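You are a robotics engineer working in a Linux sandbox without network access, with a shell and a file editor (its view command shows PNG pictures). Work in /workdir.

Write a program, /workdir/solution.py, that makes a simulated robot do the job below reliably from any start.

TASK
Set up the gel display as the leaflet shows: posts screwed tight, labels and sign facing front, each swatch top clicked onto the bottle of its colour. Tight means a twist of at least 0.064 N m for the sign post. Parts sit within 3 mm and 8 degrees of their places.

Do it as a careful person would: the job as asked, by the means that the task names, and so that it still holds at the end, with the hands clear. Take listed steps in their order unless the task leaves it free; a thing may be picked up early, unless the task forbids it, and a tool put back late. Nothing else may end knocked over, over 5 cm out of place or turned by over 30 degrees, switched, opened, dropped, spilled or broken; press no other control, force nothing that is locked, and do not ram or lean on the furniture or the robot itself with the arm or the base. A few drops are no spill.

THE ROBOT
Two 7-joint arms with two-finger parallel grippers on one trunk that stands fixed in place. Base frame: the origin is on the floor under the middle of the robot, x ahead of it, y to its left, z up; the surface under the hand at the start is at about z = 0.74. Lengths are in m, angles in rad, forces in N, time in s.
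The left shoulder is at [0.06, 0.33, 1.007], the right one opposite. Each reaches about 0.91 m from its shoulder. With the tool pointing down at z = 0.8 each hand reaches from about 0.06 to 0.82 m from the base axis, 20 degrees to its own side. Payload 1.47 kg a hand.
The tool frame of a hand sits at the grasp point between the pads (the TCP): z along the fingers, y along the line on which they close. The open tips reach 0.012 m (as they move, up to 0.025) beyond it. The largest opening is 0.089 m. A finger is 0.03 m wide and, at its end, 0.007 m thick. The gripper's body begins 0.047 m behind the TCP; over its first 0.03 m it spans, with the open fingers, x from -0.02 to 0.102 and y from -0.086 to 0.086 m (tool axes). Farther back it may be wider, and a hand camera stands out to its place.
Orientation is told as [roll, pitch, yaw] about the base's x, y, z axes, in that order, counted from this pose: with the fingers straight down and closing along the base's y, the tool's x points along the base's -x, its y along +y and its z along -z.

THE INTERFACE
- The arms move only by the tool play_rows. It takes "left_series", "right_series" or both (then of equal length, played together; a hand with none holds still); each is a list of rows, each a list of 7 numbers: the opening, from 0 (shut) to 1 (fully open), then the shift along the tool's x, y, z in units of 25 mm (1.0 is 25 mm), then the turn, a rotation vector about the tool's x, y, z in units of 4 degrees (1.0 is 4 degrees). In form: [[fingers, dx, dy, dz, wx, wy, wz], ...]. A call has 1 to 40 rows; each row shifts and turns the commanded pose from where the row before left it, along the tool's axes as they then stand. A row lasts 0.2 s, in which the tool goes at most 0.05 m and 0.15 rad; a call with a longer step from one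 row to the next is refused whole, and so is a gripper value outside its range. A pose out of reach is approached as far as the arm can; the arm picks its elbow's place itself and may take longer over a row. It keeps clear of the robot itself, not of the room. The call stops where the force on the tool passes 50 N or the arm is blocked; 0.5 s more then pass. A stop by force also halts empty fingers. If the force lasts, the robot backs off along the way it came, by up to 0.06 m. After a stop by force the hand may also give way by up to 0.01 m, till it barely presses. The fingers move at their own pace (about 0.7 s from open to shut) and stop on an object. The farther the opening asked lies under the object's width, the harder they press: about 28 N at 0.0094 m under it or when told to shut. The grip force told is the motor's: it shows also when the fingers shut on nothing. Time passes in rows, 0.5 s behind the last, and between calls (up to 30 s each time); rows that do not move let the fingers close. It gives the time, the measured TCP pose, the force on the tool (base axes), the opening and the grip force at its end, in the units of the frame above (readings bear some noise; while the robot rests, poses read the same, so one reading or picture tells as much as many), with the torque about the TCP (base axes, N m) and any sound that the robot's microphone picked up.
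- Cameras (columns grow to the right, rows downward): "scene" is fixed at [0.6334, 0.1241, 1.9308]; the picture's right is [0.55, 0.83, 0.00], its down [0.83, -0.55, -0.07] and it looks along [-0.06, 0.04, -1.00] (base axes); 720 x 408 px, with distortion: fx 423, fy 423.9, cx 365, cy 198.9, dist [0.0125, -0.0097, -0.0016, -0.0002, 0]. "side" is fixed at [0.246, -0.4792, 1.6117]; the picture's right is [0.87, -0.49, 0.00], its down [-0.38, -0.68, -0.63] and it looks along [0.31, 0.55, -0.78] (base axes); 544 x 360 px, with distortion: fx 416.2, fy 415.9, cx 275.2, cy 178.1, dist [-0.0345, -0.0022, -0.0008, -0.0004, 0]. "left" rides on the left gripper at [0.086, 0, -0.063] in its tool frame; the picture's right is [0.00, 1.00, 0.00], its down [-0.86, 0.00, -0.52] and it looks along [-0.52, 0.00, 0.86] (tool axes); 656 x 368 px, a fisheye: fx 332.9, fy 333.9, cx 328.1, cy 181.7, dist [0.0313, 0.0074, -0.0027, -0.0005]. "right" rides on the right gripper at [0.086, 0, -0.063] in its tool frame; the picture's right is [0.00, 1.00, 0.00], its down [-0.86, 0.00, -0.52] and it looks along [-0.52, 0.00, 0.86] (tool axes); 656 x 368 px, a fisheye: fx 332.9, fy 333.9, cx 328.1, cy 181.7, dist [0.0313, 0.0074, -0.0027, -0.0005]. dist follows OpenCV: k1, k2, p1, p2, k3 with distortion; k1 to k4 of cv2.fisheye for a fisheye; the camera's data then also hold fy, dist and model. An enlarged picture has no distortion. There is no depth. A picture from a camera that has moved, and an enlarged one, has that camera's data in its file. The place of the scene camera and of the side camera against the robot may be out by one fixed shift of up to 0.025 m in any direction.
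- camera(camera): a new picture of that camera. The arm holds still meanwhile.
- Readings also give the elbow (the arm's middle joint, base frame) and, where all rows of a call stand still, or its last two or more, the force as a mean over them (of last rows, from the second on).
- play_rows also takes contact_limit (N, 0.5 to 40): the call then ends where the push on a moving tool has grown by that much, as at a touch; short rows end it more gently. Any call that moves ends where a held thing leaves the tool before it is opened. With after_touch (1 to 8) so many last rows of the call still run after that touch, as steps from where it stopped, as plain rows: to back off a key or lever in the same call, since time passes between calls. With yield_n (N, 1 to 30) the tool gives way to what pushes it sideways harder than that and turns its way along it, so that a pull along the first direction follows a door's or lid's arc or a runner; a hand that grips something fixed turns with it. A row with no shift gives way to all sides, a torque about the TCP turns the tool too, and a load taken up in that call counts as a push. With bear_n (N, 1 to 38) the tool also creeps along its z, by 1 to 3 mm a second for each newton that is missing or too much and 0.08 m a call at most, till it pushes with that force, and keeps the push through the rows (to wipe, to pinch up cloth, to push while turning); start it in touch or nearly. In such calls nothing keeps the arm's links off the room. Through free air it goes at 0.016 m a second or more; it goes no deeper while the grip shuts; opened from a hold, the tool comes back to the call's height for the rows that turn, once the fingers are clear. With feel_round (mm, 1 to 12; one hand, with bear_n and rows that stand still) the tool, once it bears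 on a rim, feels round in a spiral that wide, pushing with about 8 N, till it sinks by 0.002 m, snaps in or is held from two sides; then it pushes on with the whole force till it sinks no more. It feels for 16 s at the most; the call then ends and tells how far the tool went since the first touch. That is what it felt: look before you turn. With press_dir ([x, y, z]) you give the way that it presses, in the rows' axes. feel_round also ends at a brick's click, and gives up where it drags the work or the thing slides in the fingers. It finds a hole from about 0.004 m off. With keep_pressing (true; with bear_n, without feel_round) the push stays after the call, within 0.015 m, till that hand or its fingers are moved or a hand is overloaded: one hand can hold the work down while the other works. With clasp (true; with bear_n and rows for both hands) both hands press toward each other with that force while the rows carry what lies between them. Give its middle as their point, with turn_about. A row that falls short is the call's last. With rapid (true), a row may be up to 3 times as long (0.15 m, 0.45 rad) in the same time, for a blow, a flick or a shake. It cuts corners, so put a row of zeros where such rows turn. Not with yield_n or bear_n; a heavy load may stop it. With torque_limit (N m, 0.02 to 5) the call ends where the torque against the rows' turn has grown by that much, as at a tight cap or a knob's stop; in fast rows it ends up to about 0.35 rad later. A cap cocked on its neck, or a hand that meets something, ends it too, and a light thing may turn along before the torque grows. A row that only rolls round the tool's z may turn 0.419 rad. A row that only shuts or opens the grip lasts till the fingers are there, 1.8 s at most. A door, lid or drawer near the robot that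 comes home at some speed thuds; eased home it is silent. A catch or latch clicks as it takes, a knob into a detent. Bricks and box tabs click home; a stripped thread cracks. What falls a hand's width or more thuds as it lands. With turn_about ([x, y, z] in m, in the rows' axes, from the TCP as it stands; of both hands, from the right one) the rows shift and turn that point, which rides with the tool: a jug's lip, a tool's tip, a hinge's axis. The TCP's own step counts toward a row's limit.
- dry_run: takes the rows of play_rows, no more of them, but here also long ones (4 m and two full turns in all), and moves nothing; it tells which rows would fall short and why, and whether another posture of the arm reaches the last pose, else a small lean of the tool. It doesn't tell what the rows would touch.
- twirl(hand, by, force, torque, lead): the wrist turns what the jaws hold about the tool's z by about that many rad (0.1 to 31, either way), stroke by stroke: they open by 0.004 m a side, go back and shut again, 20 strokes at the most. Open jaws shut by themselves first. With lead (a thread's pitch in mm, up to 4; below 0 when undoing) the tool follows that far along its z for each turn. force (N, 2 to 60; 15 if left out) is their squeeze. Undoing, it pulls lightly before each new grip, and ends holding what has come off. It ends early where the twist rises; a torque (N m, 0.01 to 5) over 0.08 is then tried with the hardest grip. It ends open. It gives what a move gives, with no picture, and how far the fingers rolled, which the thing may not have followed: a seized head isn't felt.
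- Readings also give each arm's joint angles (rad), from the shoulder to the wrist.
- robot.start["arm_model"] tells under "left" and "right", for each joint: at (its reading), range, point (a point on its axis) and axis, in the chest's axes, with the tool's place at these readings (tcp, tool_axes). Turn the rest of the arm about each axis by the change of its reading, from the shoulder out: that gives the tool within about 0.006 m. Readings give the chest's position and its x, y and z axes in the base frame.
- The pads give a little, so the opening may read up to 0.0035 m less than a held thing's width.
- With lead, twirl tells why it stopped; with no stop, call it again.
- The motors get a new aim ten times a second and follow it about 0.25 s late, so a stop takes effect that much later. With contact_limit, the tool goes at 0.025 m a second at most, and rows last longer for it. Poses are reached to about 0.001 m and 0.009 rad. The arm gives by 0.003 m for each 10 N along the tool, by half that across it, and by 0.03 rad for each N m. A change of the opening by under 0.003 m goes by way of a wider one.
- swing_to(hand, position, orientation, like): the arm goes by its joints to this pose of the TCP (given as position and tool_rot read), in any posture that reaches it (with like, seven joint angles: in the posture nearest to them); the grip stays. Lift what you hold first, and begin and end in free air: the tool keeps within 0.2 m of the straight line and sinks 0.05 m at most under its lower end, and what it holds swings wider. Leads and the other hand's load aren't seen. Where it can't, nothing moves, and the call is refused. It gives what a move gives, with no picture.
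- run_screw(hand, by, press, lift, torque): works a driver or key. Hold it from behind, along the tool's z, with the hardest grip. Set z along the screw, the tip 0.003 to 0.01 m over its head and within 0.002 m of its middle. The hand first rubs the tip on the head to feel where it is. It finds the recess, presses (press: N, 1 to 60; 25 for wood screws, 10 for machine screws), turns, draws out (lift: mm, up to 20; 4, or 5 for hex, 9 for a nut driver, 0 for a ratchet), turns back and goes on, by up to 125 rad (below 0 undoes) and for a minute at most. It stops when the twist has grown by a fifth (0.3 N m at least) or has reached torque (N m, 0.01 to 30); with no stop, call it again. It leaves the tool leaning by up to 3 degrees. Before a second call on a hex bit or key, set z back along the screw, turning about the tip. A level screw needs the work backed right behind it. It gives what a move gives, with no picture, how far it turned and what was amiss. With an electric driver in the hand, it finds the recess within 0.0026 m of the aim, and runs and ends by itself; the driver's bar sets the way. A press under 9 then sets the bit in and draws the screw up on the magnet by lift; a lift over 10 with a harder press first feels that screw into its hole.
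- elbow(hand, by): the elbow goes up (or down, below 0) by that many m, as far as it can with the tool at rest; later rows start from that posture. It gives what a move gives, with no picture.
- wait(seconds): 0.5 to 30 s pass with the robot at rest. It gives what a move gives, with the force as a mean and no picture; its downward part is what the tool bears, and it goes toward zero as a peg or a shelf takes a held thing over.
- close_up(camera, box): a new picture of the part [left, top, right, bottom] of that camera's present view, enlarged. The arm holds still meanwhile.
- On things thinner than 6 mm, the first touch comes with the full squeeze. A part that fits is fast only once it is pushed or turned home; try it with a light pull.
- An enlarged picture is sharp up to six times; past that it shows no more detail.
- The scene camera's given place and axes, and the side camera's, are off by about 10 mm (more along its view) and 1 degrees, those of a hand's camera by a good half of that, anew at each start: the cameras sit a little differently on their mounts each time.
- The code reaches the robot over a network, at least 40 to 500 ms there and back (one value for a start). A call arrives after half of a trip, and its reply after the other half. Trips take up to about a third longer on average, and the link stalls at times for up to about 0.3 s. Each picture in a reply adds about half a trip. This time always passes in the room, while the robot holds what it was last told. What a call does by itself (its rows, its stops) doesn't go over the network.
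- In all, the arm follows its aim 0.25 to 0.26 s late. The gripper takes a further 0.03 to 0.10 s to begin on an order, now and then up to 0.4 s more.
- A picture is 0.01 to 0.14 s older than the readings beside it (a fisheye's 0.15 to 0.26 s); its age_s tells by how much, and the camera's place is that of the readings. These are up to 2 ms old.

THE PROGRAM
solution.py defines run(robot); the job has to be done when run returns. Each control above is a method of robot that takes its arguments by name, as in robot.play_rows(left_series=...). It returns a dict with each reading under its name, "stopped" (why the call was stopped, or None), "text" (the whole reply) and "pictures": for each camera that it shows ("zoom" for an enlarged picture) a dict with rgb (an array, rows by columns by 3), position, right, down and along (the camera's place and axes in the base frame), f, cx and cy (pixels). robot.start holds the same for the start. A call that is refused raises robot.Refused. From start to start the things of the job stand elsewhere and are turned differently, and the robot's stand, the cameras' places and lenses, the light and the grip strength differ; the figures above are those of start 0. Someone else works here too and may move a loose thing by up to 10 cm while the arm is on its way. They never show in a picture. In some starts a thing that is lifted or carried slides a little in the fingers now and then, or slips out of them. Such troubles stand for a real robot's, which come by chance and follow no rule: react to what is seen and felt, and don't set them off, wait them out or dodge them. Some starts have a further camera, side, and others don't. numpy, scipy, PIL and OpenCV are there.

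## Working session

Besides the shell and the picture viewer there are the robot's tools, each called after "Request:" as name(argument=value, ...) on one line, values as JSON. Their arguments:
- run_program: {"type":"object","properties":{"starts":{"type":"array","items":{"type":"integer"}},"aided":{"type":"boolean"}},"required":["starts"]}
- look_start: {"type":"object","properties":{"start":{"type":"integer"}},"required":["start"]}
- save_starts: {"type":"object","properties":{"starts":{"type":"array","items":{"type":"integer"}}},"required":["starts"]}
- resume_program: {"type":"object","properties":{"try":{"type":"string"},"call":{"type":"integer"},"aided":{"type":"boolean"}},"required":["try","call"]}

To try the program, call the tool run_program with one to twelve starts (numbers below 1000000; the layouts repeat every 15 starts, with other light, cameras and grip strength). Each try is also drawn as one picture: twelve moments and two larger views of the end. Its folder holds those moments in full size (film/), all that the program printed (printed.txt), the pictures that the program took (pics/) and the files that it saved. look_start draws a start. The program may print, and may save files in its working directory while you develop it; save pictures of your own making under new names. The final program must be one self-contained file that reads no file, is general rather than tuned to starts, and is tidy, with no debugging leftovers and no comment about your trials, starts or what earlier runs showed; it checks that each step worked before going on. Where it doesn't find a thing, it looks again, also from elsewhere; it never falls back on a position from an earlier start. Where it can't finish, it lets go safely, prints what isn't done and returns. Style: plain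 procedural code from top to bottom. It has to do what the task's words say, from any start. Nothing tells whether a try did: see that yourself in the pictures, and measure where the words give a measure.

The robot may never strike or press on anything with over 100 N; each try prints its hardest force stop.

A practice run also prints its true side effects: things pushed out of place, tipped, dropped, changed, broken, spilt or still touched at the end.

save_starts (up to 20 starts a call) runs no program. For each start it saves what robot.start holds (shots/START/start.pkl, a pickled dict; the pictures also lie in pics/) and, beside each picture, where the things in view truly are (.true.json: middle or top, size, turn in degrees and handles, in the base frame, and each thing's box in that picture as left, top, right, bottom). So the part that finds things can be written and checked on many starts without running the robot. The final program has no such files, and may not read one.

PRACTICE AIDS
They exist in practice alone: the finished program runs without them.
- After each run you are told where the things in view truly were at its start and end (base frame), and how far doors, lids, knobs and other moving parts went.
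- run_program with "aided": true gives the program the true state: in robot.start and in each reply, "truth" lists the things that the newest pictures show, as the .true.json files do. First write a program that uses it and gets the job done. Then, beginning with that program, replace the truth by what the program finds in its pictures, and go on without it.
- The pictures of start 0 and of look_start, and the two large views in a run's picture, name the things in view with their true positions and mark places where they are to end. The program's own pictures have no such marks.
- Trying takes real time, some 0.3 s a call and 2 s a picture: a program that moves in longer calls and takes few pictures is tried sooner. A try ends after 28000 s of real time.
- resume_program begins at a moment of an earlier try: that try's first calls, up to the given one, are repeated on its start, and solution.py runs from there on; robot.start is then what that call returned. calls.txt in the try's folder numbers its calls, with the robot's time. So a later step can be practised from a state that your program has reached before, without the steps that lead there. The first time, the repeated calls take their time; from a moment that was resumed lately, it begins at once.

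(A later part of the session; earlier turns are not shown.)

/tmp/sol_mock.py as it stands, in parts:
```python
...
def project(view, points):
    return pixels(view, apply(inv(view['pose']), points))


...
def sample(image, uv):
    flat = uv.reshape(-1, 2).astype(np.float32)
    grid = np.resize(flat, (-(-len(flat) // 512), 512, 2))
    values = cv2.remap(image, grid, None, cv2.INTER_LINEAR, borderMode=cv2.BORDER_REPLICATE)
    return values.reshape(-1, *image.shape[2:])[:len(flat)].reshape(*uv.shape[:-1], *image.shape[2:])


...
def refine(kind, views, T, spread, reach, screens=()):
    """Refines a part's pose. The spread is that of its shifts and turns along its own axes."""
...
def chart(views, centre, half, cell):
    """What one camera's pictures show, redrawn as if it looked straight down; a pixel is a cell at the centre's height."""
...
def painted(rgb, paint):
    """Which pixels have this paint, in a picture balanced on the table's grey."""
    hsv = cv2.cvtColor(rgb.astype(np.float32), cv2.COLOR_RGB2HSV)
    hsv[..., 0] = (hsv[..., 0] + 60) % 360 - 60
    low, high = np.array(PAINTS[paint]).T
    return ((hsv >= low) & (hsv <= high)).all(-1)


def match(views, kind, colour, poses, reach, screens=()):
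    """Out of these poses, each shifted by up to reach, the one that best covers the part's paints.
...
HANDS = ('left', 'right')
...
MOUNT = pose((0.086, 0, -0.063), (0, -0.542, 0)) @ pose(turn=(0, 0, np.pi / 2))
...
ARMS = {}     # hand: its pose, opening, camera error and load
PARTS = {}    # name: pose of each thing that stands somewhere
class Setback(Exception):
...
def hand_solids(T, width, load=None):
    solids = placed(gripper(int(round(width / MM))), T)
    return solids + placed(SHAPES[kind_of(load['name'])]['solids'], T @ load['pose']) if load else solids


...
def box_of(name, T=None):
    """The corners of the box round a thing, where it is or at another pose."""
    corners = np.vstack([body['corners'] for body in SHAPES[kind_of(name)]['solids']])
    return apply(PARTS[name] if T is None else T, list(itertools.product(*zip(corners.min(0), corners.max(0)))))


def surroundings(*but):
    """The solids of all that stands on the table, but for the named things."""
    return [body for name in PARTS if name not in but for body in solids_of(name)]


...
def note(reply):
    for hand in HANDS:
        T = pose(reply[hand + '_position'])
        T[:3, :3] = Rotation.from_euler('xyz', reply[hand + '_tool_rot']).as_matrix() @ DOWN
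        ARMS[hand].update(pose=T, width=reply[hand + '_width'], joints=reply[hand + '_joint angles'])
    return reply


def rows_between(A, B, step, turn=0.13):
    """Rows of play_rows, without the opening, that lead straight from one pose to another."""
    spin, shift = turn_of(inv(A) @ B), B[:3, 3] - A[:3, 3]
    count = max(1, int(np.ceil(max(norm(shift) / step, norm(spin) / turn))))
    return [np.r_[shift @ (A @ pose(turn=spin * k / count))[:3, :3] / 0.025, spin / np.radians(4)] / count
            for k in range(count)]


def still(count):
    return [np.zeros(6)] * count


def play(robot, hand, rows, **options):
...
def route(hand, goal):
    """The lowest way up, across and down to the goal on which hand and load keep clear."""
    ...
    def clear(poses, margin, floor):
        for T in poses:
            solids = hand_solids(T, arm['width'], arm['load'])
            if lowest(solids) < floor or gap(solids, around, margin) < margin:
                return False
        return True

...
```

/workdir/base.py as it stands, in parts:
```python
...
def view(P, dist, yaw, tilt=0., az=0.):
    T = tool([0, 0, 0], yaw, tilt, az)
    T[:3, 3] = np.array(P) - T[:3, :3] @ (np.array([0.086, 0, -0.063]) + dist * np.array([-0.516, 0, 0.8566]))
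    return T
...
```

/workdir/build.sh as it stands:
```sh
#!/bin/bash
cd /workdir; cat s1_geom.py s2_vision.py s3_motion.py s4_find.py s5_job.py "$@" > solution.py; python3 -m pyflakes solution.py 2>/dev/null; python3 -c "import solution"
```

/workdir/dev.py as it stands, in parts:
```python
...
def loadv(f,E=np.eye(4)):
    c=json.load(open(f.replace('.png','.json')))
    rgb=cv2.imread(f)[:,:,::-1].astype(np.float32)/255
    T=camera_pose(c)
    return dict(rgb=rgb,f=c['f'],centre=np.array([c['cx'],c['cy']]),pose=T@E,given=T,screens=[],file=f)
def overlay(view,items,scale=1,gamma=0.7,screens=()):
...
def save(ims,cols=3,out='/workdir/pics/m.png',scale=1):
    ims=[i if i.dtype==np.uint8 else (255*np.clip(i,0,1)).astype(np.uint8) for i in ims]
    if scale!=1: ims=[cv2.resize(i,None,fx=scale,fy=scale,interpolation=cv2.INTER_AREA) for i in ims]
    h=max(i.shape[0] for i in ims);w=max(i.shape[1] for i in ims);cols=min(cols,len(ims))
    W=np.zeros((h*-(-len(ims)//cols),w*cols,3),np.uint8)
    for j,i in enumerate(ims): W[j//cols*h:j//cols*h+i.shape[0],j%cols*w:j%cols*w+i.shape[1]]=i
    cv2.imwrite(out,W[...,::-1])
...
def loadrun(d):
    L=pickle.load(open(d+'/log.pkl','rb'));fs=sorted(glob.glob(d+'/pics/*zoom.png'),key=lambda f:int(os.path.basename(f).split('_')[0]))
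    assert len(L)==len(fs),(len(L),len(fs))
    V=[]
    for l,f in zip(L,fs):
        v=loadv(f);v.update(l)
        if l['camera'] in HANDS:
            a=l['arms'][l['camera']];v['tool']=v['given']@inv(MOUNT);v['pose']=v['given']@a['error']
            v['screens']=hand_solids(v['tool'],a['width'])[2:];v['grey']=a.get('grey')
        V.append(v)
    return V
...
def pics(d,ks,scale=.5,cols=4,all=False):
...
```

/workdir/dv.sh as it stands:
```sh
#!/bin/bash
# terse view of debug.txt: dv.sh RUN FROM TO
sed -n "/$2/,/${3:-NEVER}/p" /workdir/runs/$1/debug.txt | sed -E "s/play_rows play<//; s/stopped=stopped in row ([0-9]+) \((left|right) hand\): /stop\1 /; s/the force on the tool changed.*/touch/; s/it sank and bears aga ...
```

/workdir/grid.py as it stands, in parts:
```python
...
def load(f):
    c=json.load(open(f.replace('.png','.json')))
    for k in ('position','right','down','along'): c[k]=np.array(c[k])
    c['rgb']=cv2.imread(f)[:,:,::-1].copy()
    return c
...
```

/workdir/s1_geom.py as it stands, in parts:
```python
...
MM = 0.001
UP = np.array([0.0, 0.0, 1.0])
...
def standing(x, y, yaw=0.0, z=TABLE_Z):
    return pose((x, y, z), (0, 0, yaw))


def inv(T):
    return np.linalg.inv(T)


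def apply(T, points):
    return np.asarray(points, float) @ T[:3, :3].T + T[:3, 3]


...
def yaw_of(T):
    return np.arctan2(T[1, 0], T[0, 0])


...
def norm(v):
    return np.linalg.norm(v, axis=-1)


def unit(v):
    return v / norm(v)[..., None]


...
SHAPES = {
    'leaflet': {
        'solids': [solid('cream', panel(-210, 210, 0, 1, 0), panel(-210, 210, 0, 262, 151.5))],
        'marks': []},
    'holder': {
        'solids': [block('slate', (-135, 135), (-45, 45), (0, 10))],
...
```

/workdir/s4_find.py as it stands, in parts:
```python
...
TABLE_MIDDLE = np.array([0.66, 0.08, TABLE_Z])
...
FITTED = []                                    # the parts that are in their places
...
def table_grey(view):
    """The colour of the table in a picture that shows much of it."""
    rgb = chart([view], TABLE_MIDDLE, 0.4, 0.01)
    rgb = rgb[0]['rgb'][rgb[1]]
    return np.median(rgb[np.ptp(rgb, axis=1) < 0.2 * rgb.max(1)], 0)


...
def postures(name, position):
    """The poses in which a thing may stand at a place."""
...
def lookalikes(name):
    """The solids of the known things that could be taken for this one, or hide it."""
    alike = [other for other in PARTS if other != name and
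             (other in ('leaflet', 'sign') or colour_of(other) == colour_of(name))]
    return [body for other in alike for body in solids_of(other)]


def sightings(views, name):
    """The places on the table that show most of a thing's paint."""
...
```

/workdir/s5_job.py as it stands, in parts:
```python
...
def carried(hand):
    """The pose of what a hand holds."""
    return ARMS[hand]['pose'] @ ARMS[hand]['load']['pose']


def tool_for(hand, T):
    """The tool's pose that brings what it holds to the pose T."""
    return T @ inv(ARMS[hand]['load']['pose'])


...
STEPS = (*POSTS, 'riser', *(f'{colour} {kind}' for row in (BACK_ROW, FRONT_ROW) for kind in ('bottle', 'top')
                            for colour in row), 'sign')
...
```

```bash
cd /workdir; ./dv.sh 019_start13 'INSTALL blue top' 'SETBACK' | tail -9; echo; ./dv.sh 019_start8 'INSTALL riser' 'SETBACK' | grep -v inspect; echo; ./dv.sh 019_start1 'INSTALL first' | grep -v -E "refine (inspect|seat)"
```

```text
 419 1269.0 width 0.0242 err [-2.1 -0.8 -1.1]
 424 1282.7 align measure_load pic114 share 0.89 p [ -0.4 0.4 -0. 0.7 -32.3 20.3]
 424 1282.7 load (515.1 73.5 838.0 y-171.1 l2.0) off 0.9 22.0 2.3 w 0.0242
 424 1282.7 refine seat bottle pic114 share 1.00 d [1.2 0.4 0. ] 0.0
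 426 1286.8 lower<seat cl3.0 z 0.8515 F [0.0, -0.6, 0.5] w 0.0242 stop9 touch
 427 1289.0 press<seat {'bear_n': 8, 'feel_round': 3} z 0.844 F [-1.4, 0.4, -0.4] w 0.0242 stop6 sank first touch=[0.0002, 0.0001, -0.0005] heard=snap
 428 1290.9 press<seat {'bear_n': 10} z 0.844 F [-3.1, -1.5, 9.6] w 0.0242
 429 1290.9 align measure_load pic115 share 0.00 p [0. 0. 0. 0. 0. 0.]
 429 1290.9 SETBACK the blue top was not seen in the right hand measure_load<seat<work

 154 617.6 INSTALL riser
 156 623.4 close_on left riser cost 40 roll 0.25
 159 630.8 refine close_on riser pic50 share 1.00 d [-0.3 0.1 0. ] 0.0
 160 634.5 close_on<pick_up cl5 z 0.7821 F [0.3, 0.6, -0.5] w 0.0667
 161 636.1 width 0.0479 err [-0.3 0.5 2. ]
 163 639.6 set_down (400.0 280.0 740.0 y60.0 l0.0)
 166 652.0 align measure_load pic51 share 0.53 p [ 0.6 -0.4 0. -5.8 12.2 -0. ]
 166 652.0 load (401.0 280.0 756.9 y59.8 l1.1) off 295.3 -5.1 71.2 w 0.0479
 168 656.3 lower<set_down cl2.0 z 0.7835 F [-0.7, 0.0, -2.2] w 0.0479 stop11 touch
 172 665.2 close_on left riser cost 0 roll -1.13
 174 668.3 elbow travel<close_on<pick_up {'by': 0.3} z 0.9063 F [-0.1, -0.2, -0.3] w 0.067 [-0.1 -0.5 0.5 2.7 0.3 1. -2.1]
 176 676.2 refine close_on riser pic53 share 0.73 d [0.2 0.5 0. ] 0.1
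 177 679.6 close_on<pick_up cl5 z 0.7768 F [-0.5, 0.4, 0.0] w 0.067
 178 681.3 width 0.0481 err [-0.2 -0.5 -0.2]
 181 685.8 elbow travel<seat {'by': 0.3} z 0.8023 F [-0.8, -0.1, -2.5] w 0.0481 [-1.2 -0.2 1.3 2.7 0.4 0.6 0.8]
 184 696.0 align measure_load pic54 share 0.46 p [-1.3 -1.4 0. -1.7 4.6 0. ]
 184 696.0 load (491.5 1.2 787.0 y-11.0 l0.4) off 2.2 25.0 0.6 w 0.0481
 184 696.0 refine seat plinth pic54 share 1.00 d [0.6 0.4 0. ] 0.1
 186 699.8 lower<seat cl3.0 z 0.8115 F [1.0, -0.8, -2.1] w 0.0481 stop8 touch
 187 717.0 press<seat {'bear_n': 8, 'feel_round': 3} z 0.8097 F [1.6, 1.2, 2.0] w 0.0481 the left tool went since the first touch=[0.0023, -0.0002, -0.0011]
 188 718.9 press<seat {'bear_n': 10} z 0.8096 F [-1.3, 0.4, 5.1] w 0.0481
 189 718.9 align measure_load pic55 share 0.44 p [ -6.6 -1.7 0. 1.9 -27.7 -0. ]
 189 718.9 load (497.6 1.3 780.6 y-11.8 l1.4) off 4.7 18.6 1.4 w 0.0481
 190 720.9 seat cl14 z 0.8186 F [0.7, -0.2, -1.6] w 0.0481
 191 722.4 elbow travel<seat {'by': 0.3} z 0.8188 F [-0.7, 0.2, -3.1] w 0.0481 [-2.2 -0.5 2.8 1.9 0.2 0.8 0.3]
 193 728.2 align measure_load pic56 share 0.58 p [-0.7 0.4 -0. -3.6 -0.9 0. ]
 193 728.2 load (493.8 -0.8 786.9 y-11.7 l0.2) off 0.7 24.9 0.2 w 0.0481
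 193 728.2 refine seat plinth pic56 share 1.00 d [ 0.2 -0.1 0. ] 0.0
 195 732.2 lower<seat cl3.0 z 0.8098 F [0.2, -0.5, -1.3] w 0.0481 stop9 touch
 196 749.5 press<seat {'bear_n': 8, 'feel_round': 3} z 0.8094 F [-1.9, -0.1, 6.4] w 0.0481 the left tool went since the first touch=[0.0008, 0.0035, -0.0003]
 197 751.3 press<seat {'bear_n': 10} z 0.8093 F [1.7, -2.0, 7.0] w 0.0481
 198 751.3 align measure_load pic57 share 0.50 p [ -3.3 -1.1 0. 1.3 -10.8 0. ]
 198 751.3 load (494.7 5.1 777.9 y-11.8 l0.6) off 5.6 15.9 0.7 w 0.0481
 199 753.4 seat cl14 z 0.8161 F [-0.3, -0.1, -2.4] w 0.0481
 201 760.0 align measure_load pic58 share 0.46 p [-0.9 -0.5 0. -1.6 7.1 0. ]
 201 760.0 load (492.2 -0.8 788.6 y-11.4 l0.4) off 1.3 26.6 0.4 w 0.0481
 201 760.0 refine seat plinth pic58 share 1.00 d [-0.1 -0.1 0. ] 0.0
 203 763.9 lower<seat cl3.0 z 0.8097 F [-0.1, -0.2, -0.3] w 0.0481 stop8 touch
 204 781.1 press<seat {'bear_n': 8, 'feel_round': 3} z 0.8094 F [0.0, -0.4, 7.2] w 0.0481 the left tool went since the first touch=[0.0014, 0.0037, -0.0001]
 205 783.0 press<seat {'bear_n': 10} z 0.8094 F [0.3, -0.6, 5.8] w 0.0481
 206 783.0 align measure_load pic59 share 0.50 p [ -2.6 -0.7 0. 2.1 -16.2 0. ]
 206 783.0 load (497.2 3.8 777.8 y-11.6 l0.5) off 5.8 15.8 0.5 w 0.0481
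 207 785.1 seat cl14 z 0.8164 F [0.7, -0.4, -2.5] w 0.0481
 207 785.1 SETBACK the riser would not go home seat<work
 222 818.6 INSTALL riser
 222 818.6 SETBACK the riser was not seen install<work
 228 826.6 INSTALL riser
 228 826.6 SETBACK the riser was not seen install<work

 107 366.2 INSTALL first post
 109 375.5 inspected first post (818.8 -187.0 750.0 y0.0 l0.0) true (819 -186 750 y-82 l0)
 109 375.5 close_on right first post cost 20 roll -0.09
 112 383.7 refine close_on post pic41 share 0.74 d [-1.1 0.1 0. ] 0.0
 113 388.1 close_on<pick_up cl5 z 0.8865 F [0.4, 0.1, 0.7] w 0.0298
 114 390.0 width 0.0141 err [ 1.6 2.2 -0.2]
 118 399.4 align measure_load pic42 share 0.95 p [ 0.2 0.1 0. 0.8 -31.6 0. ]
 118 399.4 load (621.5 -17.8 787.5 y21.2 l2.1) off 16.6 22.5 2.1 w 0.0141
 120 404.5 lower<seat cl3.0 z 0.9106 F [-0.3, 0.4, 0.0] w 0.0141 stop10 touch
 121 422.0 press<seat {'bear_n': 8, 'feel_round': 3} z 0.9092 F [0.5, 0.5, 6.5] w 0.0137 the right tool went since the first touch=[0.002, 0.0013, -0.0013]
 122 424.1 press<seat {'bear_n': 10} z 0.9092 F [-0.2, 0.6, 8.3] w 0.0137
 123 424.1 align measure_load pic43 share 0.97 p [ 2.5 -0.5 -0. -4.8 -15.7 -0. ]
 123 424.1 load (621.0 -0.4 770.8 y20.5 l0.4) off 4.0 5.8 0.4 w 0.0137
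 124 427.0 seat cl14 z 0.914 F [-0.1, -0.1, -0.8] w 0.0137
 126 429.9 align measure_load pic44 share 0.95 p [ -1.2 0. 0. 0.4 -56. 0. ]
 126 429.9 load (619.8 -18.8 788.6 y21.1 l3.4) off 17.2 23.6 3.4 w 0.0137
 128 435.2 lower<seat cl3.0 z 0.9094 F [0.2, 0.4, 0.3] w 0.0137 stop10 touch
 129 452.7 press<seat {'bear_n': 8, 'feel_round': 3} z 0.9082 F [-0.6, 0.5, 6.6] w 0.0137 the right tool went since the first touch=[0.0022, 0.0015, -0.0013]
 130 454.7 press<seat {'bear_n': 10} z 0.9079 F [-0.2, 0.3, 9.2] w 0.0137
 131 454.7 align measure_load pic45 share 0.98 p [ 2.2 -0.5 -0. -5.1 -5.1 -0. ]
 131 454.7 load (621.1 -0.5 771.3 y20.8 l0.5) off 4.1 6.3 0.5 w 0.0137
 132 457.6 seat cl14 z 0.9135 F [0.2, 0.0, -0.5] w 0.0137
 134 460.4 align measure_load pic46 share 0.94 p [ -0.8 -0. 0. 0. -63.1 0. ]
 134 460.4 load (619.3 -21.7 788.4 y21.0 l3.9) off 19.8 23.4 3.9 w 0.0137
 136 467.0 lower<seat cl3.0 z 0.8961 F [-0.8, 0.7, 0.5] w 0.0137 stop15 touch
 137 469.0 press<seat {'bear_n': 10} z 0.8959 F [-0.8, -0.5, 9.3] w 0.0137
 138 469.0 align measure_load pic47 share 0.99 p [ 1.7 -0.4 -0. -5.4 52.5 -0. ]
 138 469.0 load (624.9 3.9 760.7 y20.8 l3.5) off 9.8 -4.3 3.5 w 0.0137
 141 474.7 refine confirm post pic48 share 0.21 d [-1.1 5.7 0. ] 0.0
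 141 474.7 SETBACK the first post does not stand in its place confirm<work
 148 485.6 refine survey plinth pic52 share 0.99 d [0.3 0.8 0. ] 0.2
 148 485.6 found missing [] (492.5 15.4 740.0 y-159.0 l0.0)
 148 485.6 INSTALL first post
 150 502.2 inspected first post (806.4 -98.1 750.0 y0.0 l0.0) true (806 -97 750 y-82 l0)
 150 502.2 close_on right first post cost 30 roll 0.05
 153 510.1 refine close_on post pic54 share 0.84 d [-1. 0.4 0. ] 0.0
 154 514.4 close_on<pick_up cl5 z 0.8851 F [0.4, 0.0, 0.1] w 0.0295
 155 516.2 width 0.0142 err [ 0.7 1.4 -2.2]
 159 525.3 align measure_load pic55 share 0.91 p [ -0.7 0.1 0. 0.3 -41.9 0. ]
 159 525.3 load (622.4 -19.0 788.6 y20.7 l2.8) off 17.5 23.6 2.8 w 0.0142
 161 530.5 lower<seat cl3.0 z 0.909 F [-0.7, 0.1, 0.5] w 0.0142 stop10 touch
 162 548.0 press<seat {'bear_n': 8, 'feel_round': 3} z 0.9077 F [-0.4, 0.8, 7.6] w 0.0136 the right tool went since the first touch=[0.0024, 0.0013, -0.0013]
 163 550.1 press<seat {'bear_n': 10} z 0.9077 F [0.8, -0.3, 8.8] w 0.0136
 164 550.1 align measure_load pic56 share 0.84 p [ 3.7 0. 0. 1.6 -12.6 -0. ]
 164 550.1 load (621.0 -0.1 770.6 y20.8 l0.3) off 3.7 5.6 0.3 w 0.0136
 165 553.0 seat cl14 z 0.9124 F [0.6, -0.1, 0.5] w 0.0136
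 167 555.9 align measure_load pic57 share 0.89 p [ -0.9 0. 0. 1.5 -38.5 0. ]
 167 555.9 load (622.2 -18.7 787.9 y20.9 l2.3) off 17.6 22.9 2.3 w 0.0136
 169 561.0 lower<seat cl3.0 z 0.9079 F [0.3, -0.2, 1.1] w 0.0136 stop9 touch
 170 578.5 press<seat {'bear_n': 8, 'feel_round': 3} z 0.9065 F [1.3, -2.0, 7.3] w 0.0136 the right tool went since the first touch=[-0.0001, 0.0024, -0.0011]
 171 580.6 press<seat {'bear_n': 10} z 0.9065 F [0.7, -1.4, 8.8] w 0.0136
 172 580.6 align measure_load pic58 share 0.72 p [ -2.1 -0.2 0. -3.2 -95.4 -0. ]
 172 580.6 load (610.9 -6.0 777.0 y21.0 l4.9) off 7.6 12.0 4.9 w 0.0136
 173 583.5 seat cl14 z 0.9107 F [0.0, 0.1, -1.3] w 0.0136
 175 586.4 align measure_load pic59 share 0.86 p [ -1.5 -0.2 0. 0.6 -81.2 0. ]
 175 586.4 load (618.0 -22.6 789.0 y21.1 l4.8) off 20.5 24.0 4.8 w 0.0136
 177 592.9 lower<seat cl3.0 z 0.8942 F [0.2, 0.3, 0.2] w 0.0136 stop16 touch
 178 595.0 press<seat {'bear_n': 10} z 0.894 F [-1.1, -0.7, 8.5] w 0.0136
 179 595.0 align measure_load pic60 share 0.72 p [ -1.3 -0.1 0. 4.6 -62.2 -0. ]
 179 595.0 load (612.8 -3.6 765.6 y21.3 l3.1) off 5.1 0.6 3.1 w 0.0136
 182 600.6 refine confirm post pic61 share 0.22 d [-1.3 0.5 0. ] 0.0
 182 600.6 SETBACK the first post does not stand in its place confirm<work
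 185 611.6 cpu 55
```

```bash
cd /workdir; python3 - <<'EOF'
from dev import *
def crop(d,k,box=None,items=None):
    L=pickle.load(open(d+'/log.pkl','rb'));fs=sorted(glob.glob(d+'/pics/*zoom.png'),key=lambda f:int(os.path.basename(f).split('_')[0]))
    l=L[k-1];v=loadv(fs[k-1]);a=l['arms'][l['camera']];v['pose']=v['given']@a['error'];v['screens']=hand_solids(v['given']@inv(MOUNT),a['width'])[2:]
    im=overlay(v,l['fits'],scale=1)
    if box: im=im[box[1]:box[3],box[0]:box[2]]
    im=cv2.resize(im,(400,400),interpolation=cv2.INTER_AREA if not box else cv2.INTER_CUBIC);cv2.putText(im,f"{d[-7:]} {k}",(5,20),0,.6,(255,255,0),2);return im
ims=[crop('runs/019_start1',42),crop('runs/019_start1',42,(230,270,430,470)),crop('runs/019_start1',44,(230,270,430,470)),crop('runs/019_start1',48),
crop('runs/019_start8',54),crop('runs/019_start8',55),crop('runs/019_start8',56),crop('runs/019_start13',115)]
save(ims,4)
EOF
```

```text
(no output)
```

View /workdir/pics/m.png

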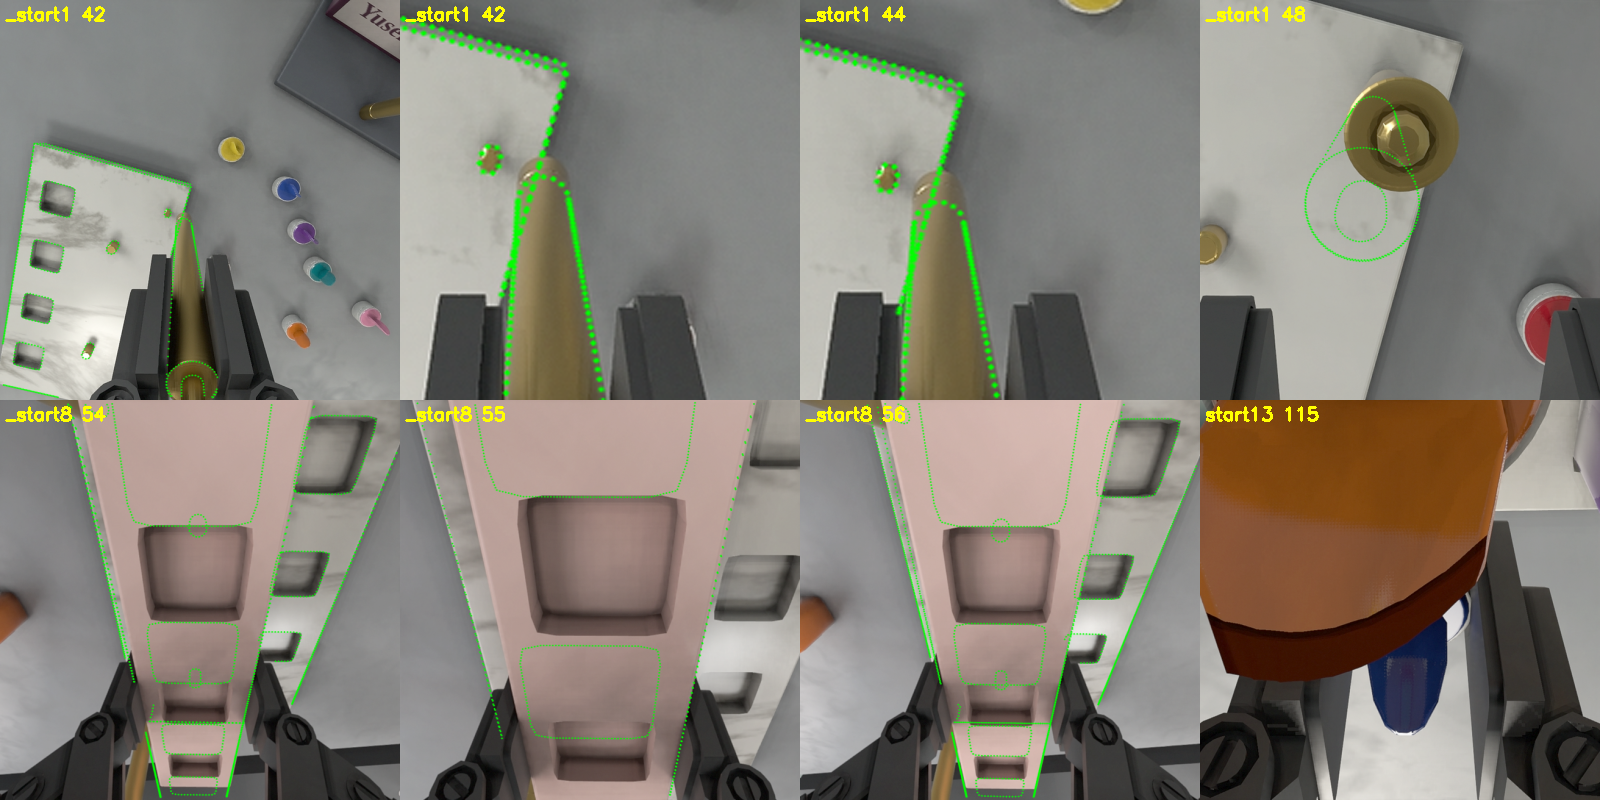

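```bash
cd /workdir; ./dv.sh 019_start8 'INSTALL riser' 'SETBACK' | grep inspect; python3 - <<'EOF'
from dev import *
pics('runs/019_start8',[49,50,51,52,53],scale=.5,cols=5)
L=pickle.load(open('runs/019_start8/log.pkl','rb'))
for k in range(48,55): print(k+1,L[k]['truth'].get('display riser',{}).get('centre'),L[k]['truth'].get('display riser',{}).get('tilt'))
EOF
```

```text
 156 623.4 refine inspect riser pic49 share 1.00 d [ 1.5 -3.4 0. ] 0.1
 156 623.4 refine inspect riser pic49 share 1.00 d [ 0. -0. 0.] 0.0
 156 623.4 inspected riser (907.9 277.2 740.0 y168.2 l0.0) true (908 276 740 y-12 l0)
 172 665.2 refine inspect riser pic52 share 0.68 d [-1. -0.9 0. ] 0.1
 172 665.2 refine inspect riser pic52 share 0.68 d [-0. -0. 0.] 0.0
 172 665.2 inspected riser (409.6 300.7 740.0 y59.7 l0.0) true (425 327 740 y-121 l0)
49 [0.908, 0.276, 0.761] 0
50 [0.908, 0.276, 0.761] 0
51 [0.428, 0.326, 0.778] 1
52 [0.425, 0.327, 0.761] 0
53 [0.425, 0.327, 0.761] 0
54 [0.521, -0.006, 0.807] 0
55 [0.527, -0.009, 0.795] 0
```

View /workdir/pics/m.png

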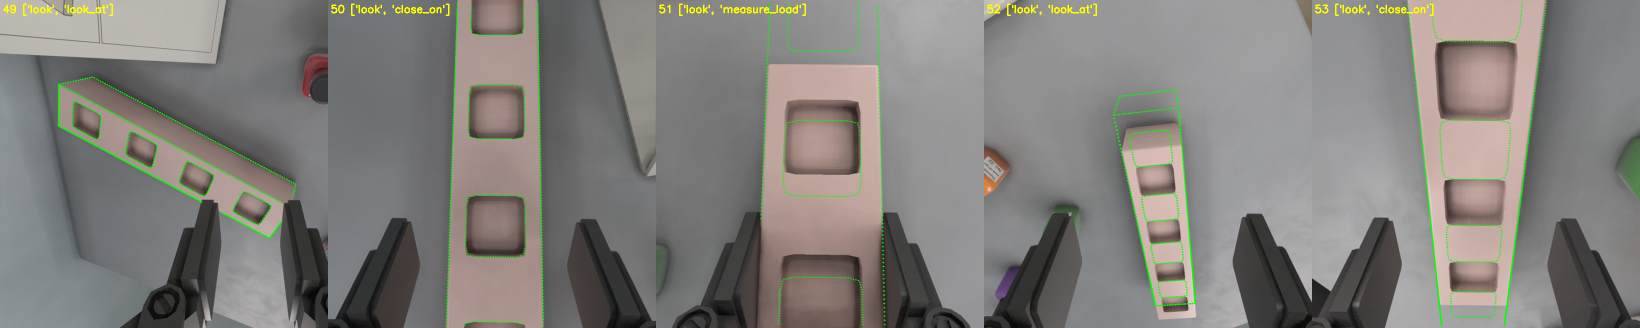

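```bash
cd /workdir; sed -n '158,167p' runs/019_start8/calls.txt | cut -c1-260; python3 - <<'EOF'
from dev import *
L=pickle.load(open('runs/019_start8/log.pkl','rb'))
l=L[49]
for n in ('leaflet','riser'): print(n,l['parts'][n][:3,3],np.degrees(yaw_of(l['parts'][n])))
PARTS.update(l['parts']);ARMS.update(l['arms'])
print(box_of('leaflet'))
print(ARMS['left']['pose'],L[50]['arms']['left']['pose'],L[50]['arms']['left']['load']['pose'],L[50]['arms']['left']['load']['way']['held'])
EOF
ls runs/019_start8/film
```

```text
158 630.8 s play_rows
159 631.0 s close_up
160 634.5 s play_rows
161 636.1 s play_rows
162 638.4 s play_rows
163 639.6 s play_rows
164 648.3 s play_rows
165 652.0 s play_rows
166 652.1 s close_up
167 653.5 s play_rows
leaflet [ 0.879 -0.03   0.74 ] -91.95012982971795
riser [0.908 0.277 0.74 ] 168.18057957659536
[[ 0.887  0.179  0.74 ]
 [ 0.887  0.179  1.002]
 [ 1.038  0.174  0.74 ]
 [ 1.038  0.174  1.002]
 [ 0.872 -0.24   0.74 ]
 [ 0.872 -0.24   1.002]
 [ 1.024 -0.245  0.74 ]
 [ 1.024 -0.245  1.002]]
[[ 0.748 -0.202  0.632  0.86 ]
 [-0.158 -0.979 -0.126  0.287]
 [ 0.644 -0.005 -0.765  0.819]
 [ 0.     0.     0.     1.   ]] [[-0.38  -0.866 -0.326  0.409]
 [-0.66   0.5   -0.56   0.294]
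 [ 0.648  0.002 -0.762  0.8  ]
 [ 0.     0.     0.     1.   ]] [[-0.766  0.     0.643 -0.015]
 [ 0.     1.     0.     0.   ]
 [-0.643  0.    -0.766  0.044]
 [ 0.     0.     0.     1.   ]] [[-0.766 -0.     0.643 -0.014]
 [ 0.     1.     0.     0.   ]
 [-0.643 -0.    -0.766  0.042]
 [ 0.     0.     0.     1.   ]]
00_0s.png
01_55s.png
02_77s.png
03_105s.png
04_159s.png
05_190s.png
06_247s.png
07_304s.png
08_439s.png
09_543s.png
10_684s.png
11_834s.png
```

```bash
cd /workdir; python3 - <<'EOF'
from dev import *
L=pickle.load(open('runs/019_start8/log.pkl','rb'))
l=L[50]
st=dict(parts={k:v.tolist() for k,v in l['parts'].items()},load=l['arms']['left']['load']['pose'].tolist())
open('e11.py','w').write('''
ST=%r
def run(robot):
    np.set_printoptions(precision=1, suppress=True)
    for hand in HANDS:
        ARMS[hand] = {'opening': 1.0, 'error': np.eye(4), 'grey': np.ones(3), 'load': None}
    note(robot.start); PARTS.update({k:np.array(v) for k,v in ST['parts'].items()})
    arm=ARMS['left'];arm['opening']=0.0;arm['load']={'name':'riser','pose':np.array(ST['load'])}
    rows, here = [], arm['pose']
    for poses, step in zip(route('left', tool_for('left',standing(.4,.28,np.radians(60),.755))), (0.02, 0.04, 0.02)):
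        for T in poses:
            if norm(T - here).max() > 1e-6:
                rows += rows_between(here, T, step, 0.145); here = T
        rows += still(1 if rows else 0)
    for k in range(-5,len(rows),5):
        r=play(robot,'left',rows[k:k+5] if k>=0 else still(1))
        t=[t for t in robot.camera(camera='left')['truth'] if 'riser' in t['name']][0]
        print(k,(arm['pose'][:3,3]*1000).round(),'in part frame',(apply(inv(carried('left')),t['centre'])*1000).round(),t['tilt'],r['left_contact_force'],r['left_width'],r['left_grasp_force'],r['stopped'])
''' % st)
EOF
./build.sh e11.py
```

```text
(no output)
```

Request:
resume_program(try="019_start8", call=163, aided=true)

```text
start 8: the program ran to its end; ended at 649 s after 26 calls; force stops 0; side effects: gel riser is still touched; picture: runs/020_start8/film.png
truly, at the start (base frame, m): display plinth middle [0.664, -0.119, 0.757], turned -7.0 degrees; display sign middle [0.794, -0.427, 0.777], turned -100.0 degrees; display riser middle [0.908, 0.276, 0.761], turned -12.0 degrees; red gel bottle middle [0.792, 0.163, 0.776], turned -81.0 degrees; orange gel bottle middle [0.514, 0.155, 0.776], turned -97.0 degrees; yellow gel bottle middle [0.774, 0.11, 0.776], turned -72.0 degrees; green gel bottle middle [0.505, 0.249, 0.776], turned -39.0 degrees; teal gel bottle middle [0.662, 0.132, 0.776], turned -125.0 degrees; blue gel bottle middle [0.709, 0.069, 0.776], turned -135.0 degrees; purple gel bottle middle [0.633, 0.284, 0.776], turned -124.0 degrees; pink gel bottle middle [0.711, 0.346, 0.776], turned 82.0 degrees; sign post middle [0.747, -0.374, 0.829], turned -100.0 degrees; sign post middle [0.732, -0.462, 0.829], turned -100.0 degrees; red swatch top middle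 [0.487, -0.336, 0.758], turned -97.0 degrees; orange swatch top middle [0.667, -0.45, 0.758], turned -93.0 degrees; yellow swatch top middle [0.667, -0.266, 0.758], turned -99.0 degrees
truly, at the end (base frame, m): display plinth middle [0.488, -0.019, 0.757], turned -11.0 degrees; display sign middle [0.794, -0.424, 0.777], turned -100.0 degrees; display riser middle [0.388, 0.255, 0.787], turned -120.0 degrees; red gel bottle middle [0.792, 0.163, 0.776], turned -81.0 degrees; orange gel bottle middle [0.514, 0.155, 0.776], turned -97.0 degrees; yellow gel bottle middle [0.774, 0.11, 0.776], turned -72.0 degrees; green gel bottle middle [0.505, 0.249, 0.776], turned -39.0 degrees; teal gel bottle middle [0.662, 0.132, 0.776], turned -125.0 degrees; blue gel bottle middle [0.709, 0.069, 0.776], turned -135.0 degrees; purple gel bottle middle [0.633, 0.284, 0.776], turned -124.0 degrees; pink gel bottle middle [0.711, 0.346, 0.776], turned 82.0 degrees; sign post middle [0.608, 0.019, 0.842], turned -63.0 degrees; sign post middle [0.393, 0.062, 0.842], turned -19.0 degrees; red swatch top middle [0.487, -0.336, 0.758], turned -97.0 degrees; orange swatch top middle [0.667, -0.45, 0.758], turned -93.0 degrees; yellow swatch top middle [0.667, -0.266, 0.758], turned -99.0 degrees
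-5 [874. 296. 797.] in part frame [-25.   0.  33.] 1 [0.9, 0.1, -2.4] 0.0479 28.3 None
0 [874. 296. 857.] in part frame [-25.   1.  33.] 1 [-0.2, -0.4, -2.9] 0.0479 27.8 None
5 [872. 296. 917.] in part frame [-25.   0.  33.] 1 [-0.2, -0.1, -2.7] 0.0479 28.1 None
10 [819. 295. 918.] in part frame [-25.   0.  32.] 5 [1.4, 0.3, -3.3] 0.0479 27.8 None
15 [749. 295. 917.] in part frame [-26.   0.  32.] 10 [0.0, 0.7, -2.7] 0.0479 28.1 None
20 [680. 293. 918.] in part frame [-25.  -0.  32.] 13 [-0.4, -0.3, -3.2] 0.0479 27.7 None
25 [613. 294. 917.] in part frame [-25.   1.  32.] 14 [0.1, -0.6, -2.2] 0.0479 27.4 None
30 [544. 292. 917.] in part frame [-25.   0.  32.] 11 [-1.0, 0.4, -2.4] 0.0479 27.6 None
35 [475. 294. 917.] in part frame [-25.   0.  32.] 6 [-0.5, 0.8, -2.6] 0.0479 27.9 None
40 [408. 293. 916.] in part frame [-25.  -0.  32.] 1 [-0.2, 0.8, -2.9] 0.0479 27.7 None
45 [408. 292. 870.] in part frame [-25.  -0.  32.] 1 [0.3, 0.6, -3.1] 0.0479 28.0 None
50 [409. 292. 809.] in part frame [-25.   0.  32.] 1 [-0.2, 0.1, -2.5] 0.0479 27.5 None
55 [409. 291. 798.] in part frame [-25.   0.  32.] 1 [0.0, 1.1, -2.3] 0.0479 27.4 None
```

```bash
cd /workdir; cat >> dev.py <<'EOF'

def scene_of(d,k):
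    """scene view whose last tile is picture k, with PARTS as they then were"""
    L=pickle.load(open(d+'/log.pkl','rb'));fs=sorted(glob.glob(d+'/pics/*zoom.png'),key=lambda f:int(os.path.basename(f).split('_')[0]))
    tiles=[loadv(f) for f in fs[k-4:k]];view=chart(tiles,TABLE_MIDDLE,0.72,1.3*MM)[0]
    view.update(given=view['pose'],pose=L[k-1]['scene']@view['pose']);view['grey']=table_grey(view)
    PARTS.clear();PARTS.update(L[k-1]['parts']);FITTED[:]=L[k-1]['fitted'];ARMS.update(L[k-1]['arms']);view['truth']=L[k-1]['truth'];return view
EOF
grep survey runs/019_start8/debug.txt | tail -2; python3 - <<'EOF'
from dev import *
v=scene_of('runs/019_start8',64)
for n in STEPS[2:]: PARTS.pop(n,None)
print(sightings([v],'riser'))
for place in sightings([v],'riser'):
    body=SHAPES['riser']['solids'][0]
    for reach in (max(0.6 * body['radius'], 0.03), 0.025):
        T, area, share = match([v], 'riser', 'rose', postures('riser', place), reach, lookalikes('riser'));place=apply(T,body['middle'])
    print(T[:3,3],area,share,refine('riser',[v],T,(0.01, 0.01, 0, 0, 0, 0.05), 0.015, surroundings('riser'))[1])
save([v['rgb'],np.dstack([painted(v['rgb']/v['grey'],'rose')]*3).astype('f4')],2,scale=.6)
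EOF
```

```text
 222  818.6   refine survey plinth pic64 share 1.00 d [-0.1 -0.8  0. ] 0.2
 228  826.6   refine survey plinth pic68 share 1.00 d [-0.1 -0.8  0. ] 0.2
[array([ 0.798, -0.412,  0.74 ]), array([ 0.726, -0.52 ,  0.74 ]), array([0.783, 0.161, 0.74 ]), array([0.51 , 0.158, 0.74 ])]
[ 0.792 -0.511  0.75 ] -0.010503 -0.6145339652448657 0.2702702702702703
[ 0.825 -0.619  0.74 ] -0.005364 -0.3618700667880996 0.3300970873786408
[0.882 0.158 0.74 ] -0.0057150000000000005 -0.41530412034009156 0.46111111111111114
[0.411 0.257 0.74 ] -0.00252 -0.1876675603217158 0.5287356321839081
```

View /workdir/pics/m.png

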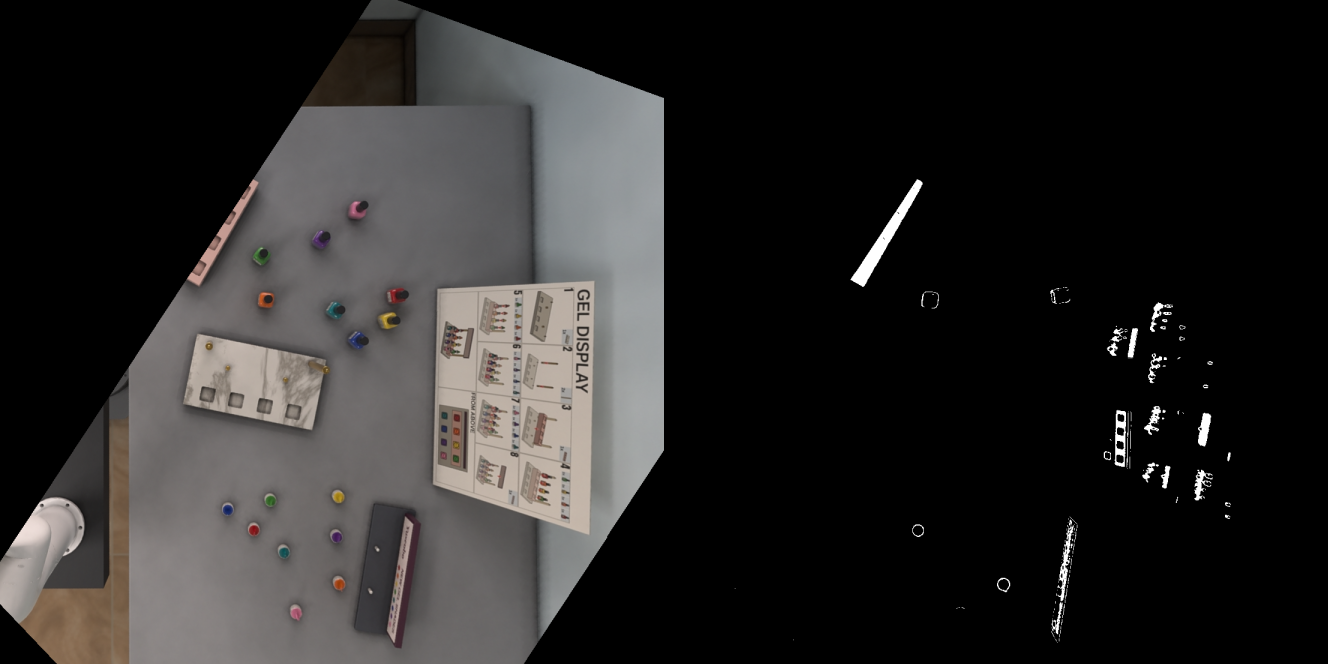

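```bash
cd /workdir; python3 - <<'EOF'
from dev import *
ims=[]
for r,k in (('019_start1',40),('019_start13',16),('019_start8',35),('019_start0',43)):
    V=loadrun('runs/'+r);v=V[k-1]
    T=v['fits'][-1][1];eye=v['pose'][:3,3];a=unit((eye-T[:3,3])*(1,1,0));b=np.cross(UP,a)
    # unwrap near face: columns across, rows height
    u,z=np.meshgrid(np.linspace(-11,11,220),np.linspace(25,-5,300))
    P=T[:3,3]+MM*(u[...,None]*b+z[...,None]*UP+np.sqrt(np.maximum(6.8**2-u**2,0))[...,None]*a)
    im=(255*sample(v['rgb'],project(v,P))**.7).astype('u1').copy()
    for zz in range(0,25,5): cv2.putText(im,f'-{zz}',(0,int((25-zz)*10)+5),0,.5,(0,255,0),1)
    ims.append(im)
save(ims,4)
EOF
```

```text
Traceback (most recent call last):
  File "<stdin>", line 5, in <module>
IndexError: list index out of range
```

View /workdir/pics/m.png

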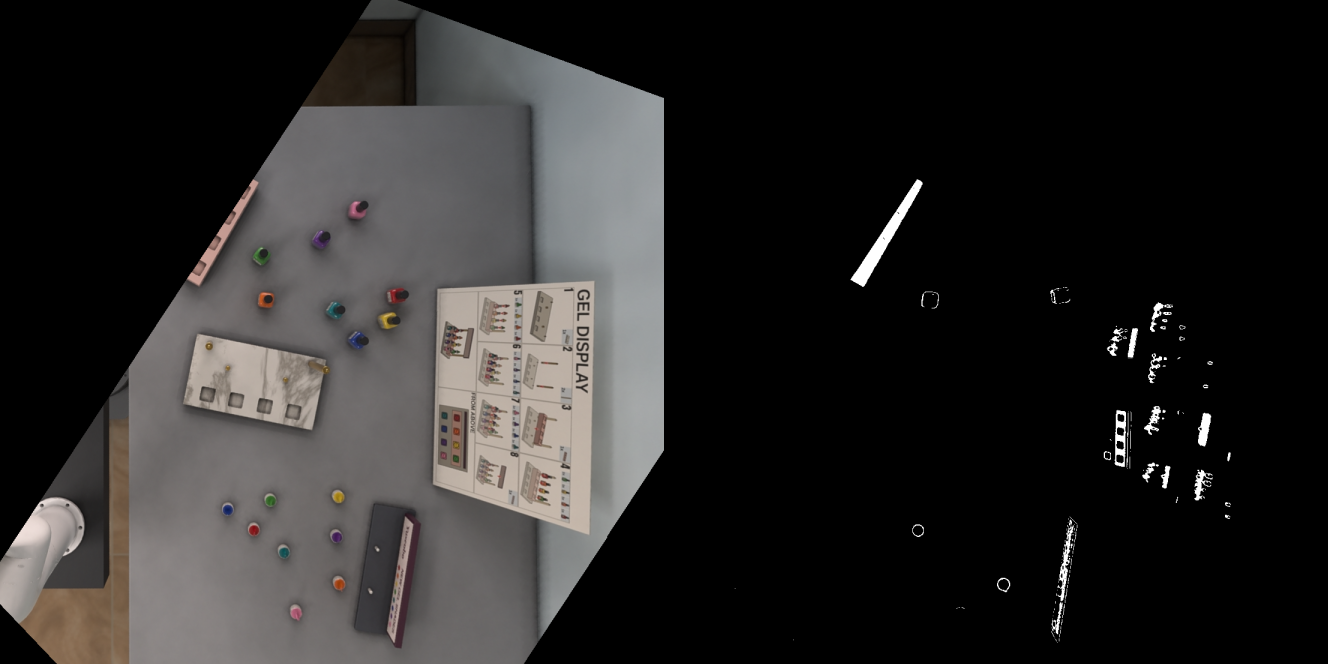

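```bash
cd /workdir; python3 - <<'EOF'
from dev import *
ims=[]
for r in ('019_start1','019_start13','019_start8','019_start0'):
    V=loadrun('runs/'+r);v=[v for v in V if 'inspect' in v['chain'] and v['fits'] and v['fits'][-1][0]=='post'][0]
    T=v['fits'][-1][1];eye=v['pose'][:3,3];a=unit((eye-T[:3,3])*(1,1,0));b=np.cross(UP,a)
    u,z=np.meshgrid(np.linspace(-11,11,220),np.linspace(25,-5,300))
    P=T[:3,3]+MM*(u[...,None]*b+z[...,None]*UP+np.sqrt(np.maximum(6.8**2-u**2,0))[...,None]*a)
    im=(255*sample(v['rgb'],project(v,P))**.7).astype('u1').copy()
    for zz in range(0,25,5): cv2.putText(im,f'-{zz}',(0,int((25-zz)*10)+5),0,.5,(0,255,0),1)
    ims.append(im)
save(ims,4)
EOF
```

```text
(no output)
```

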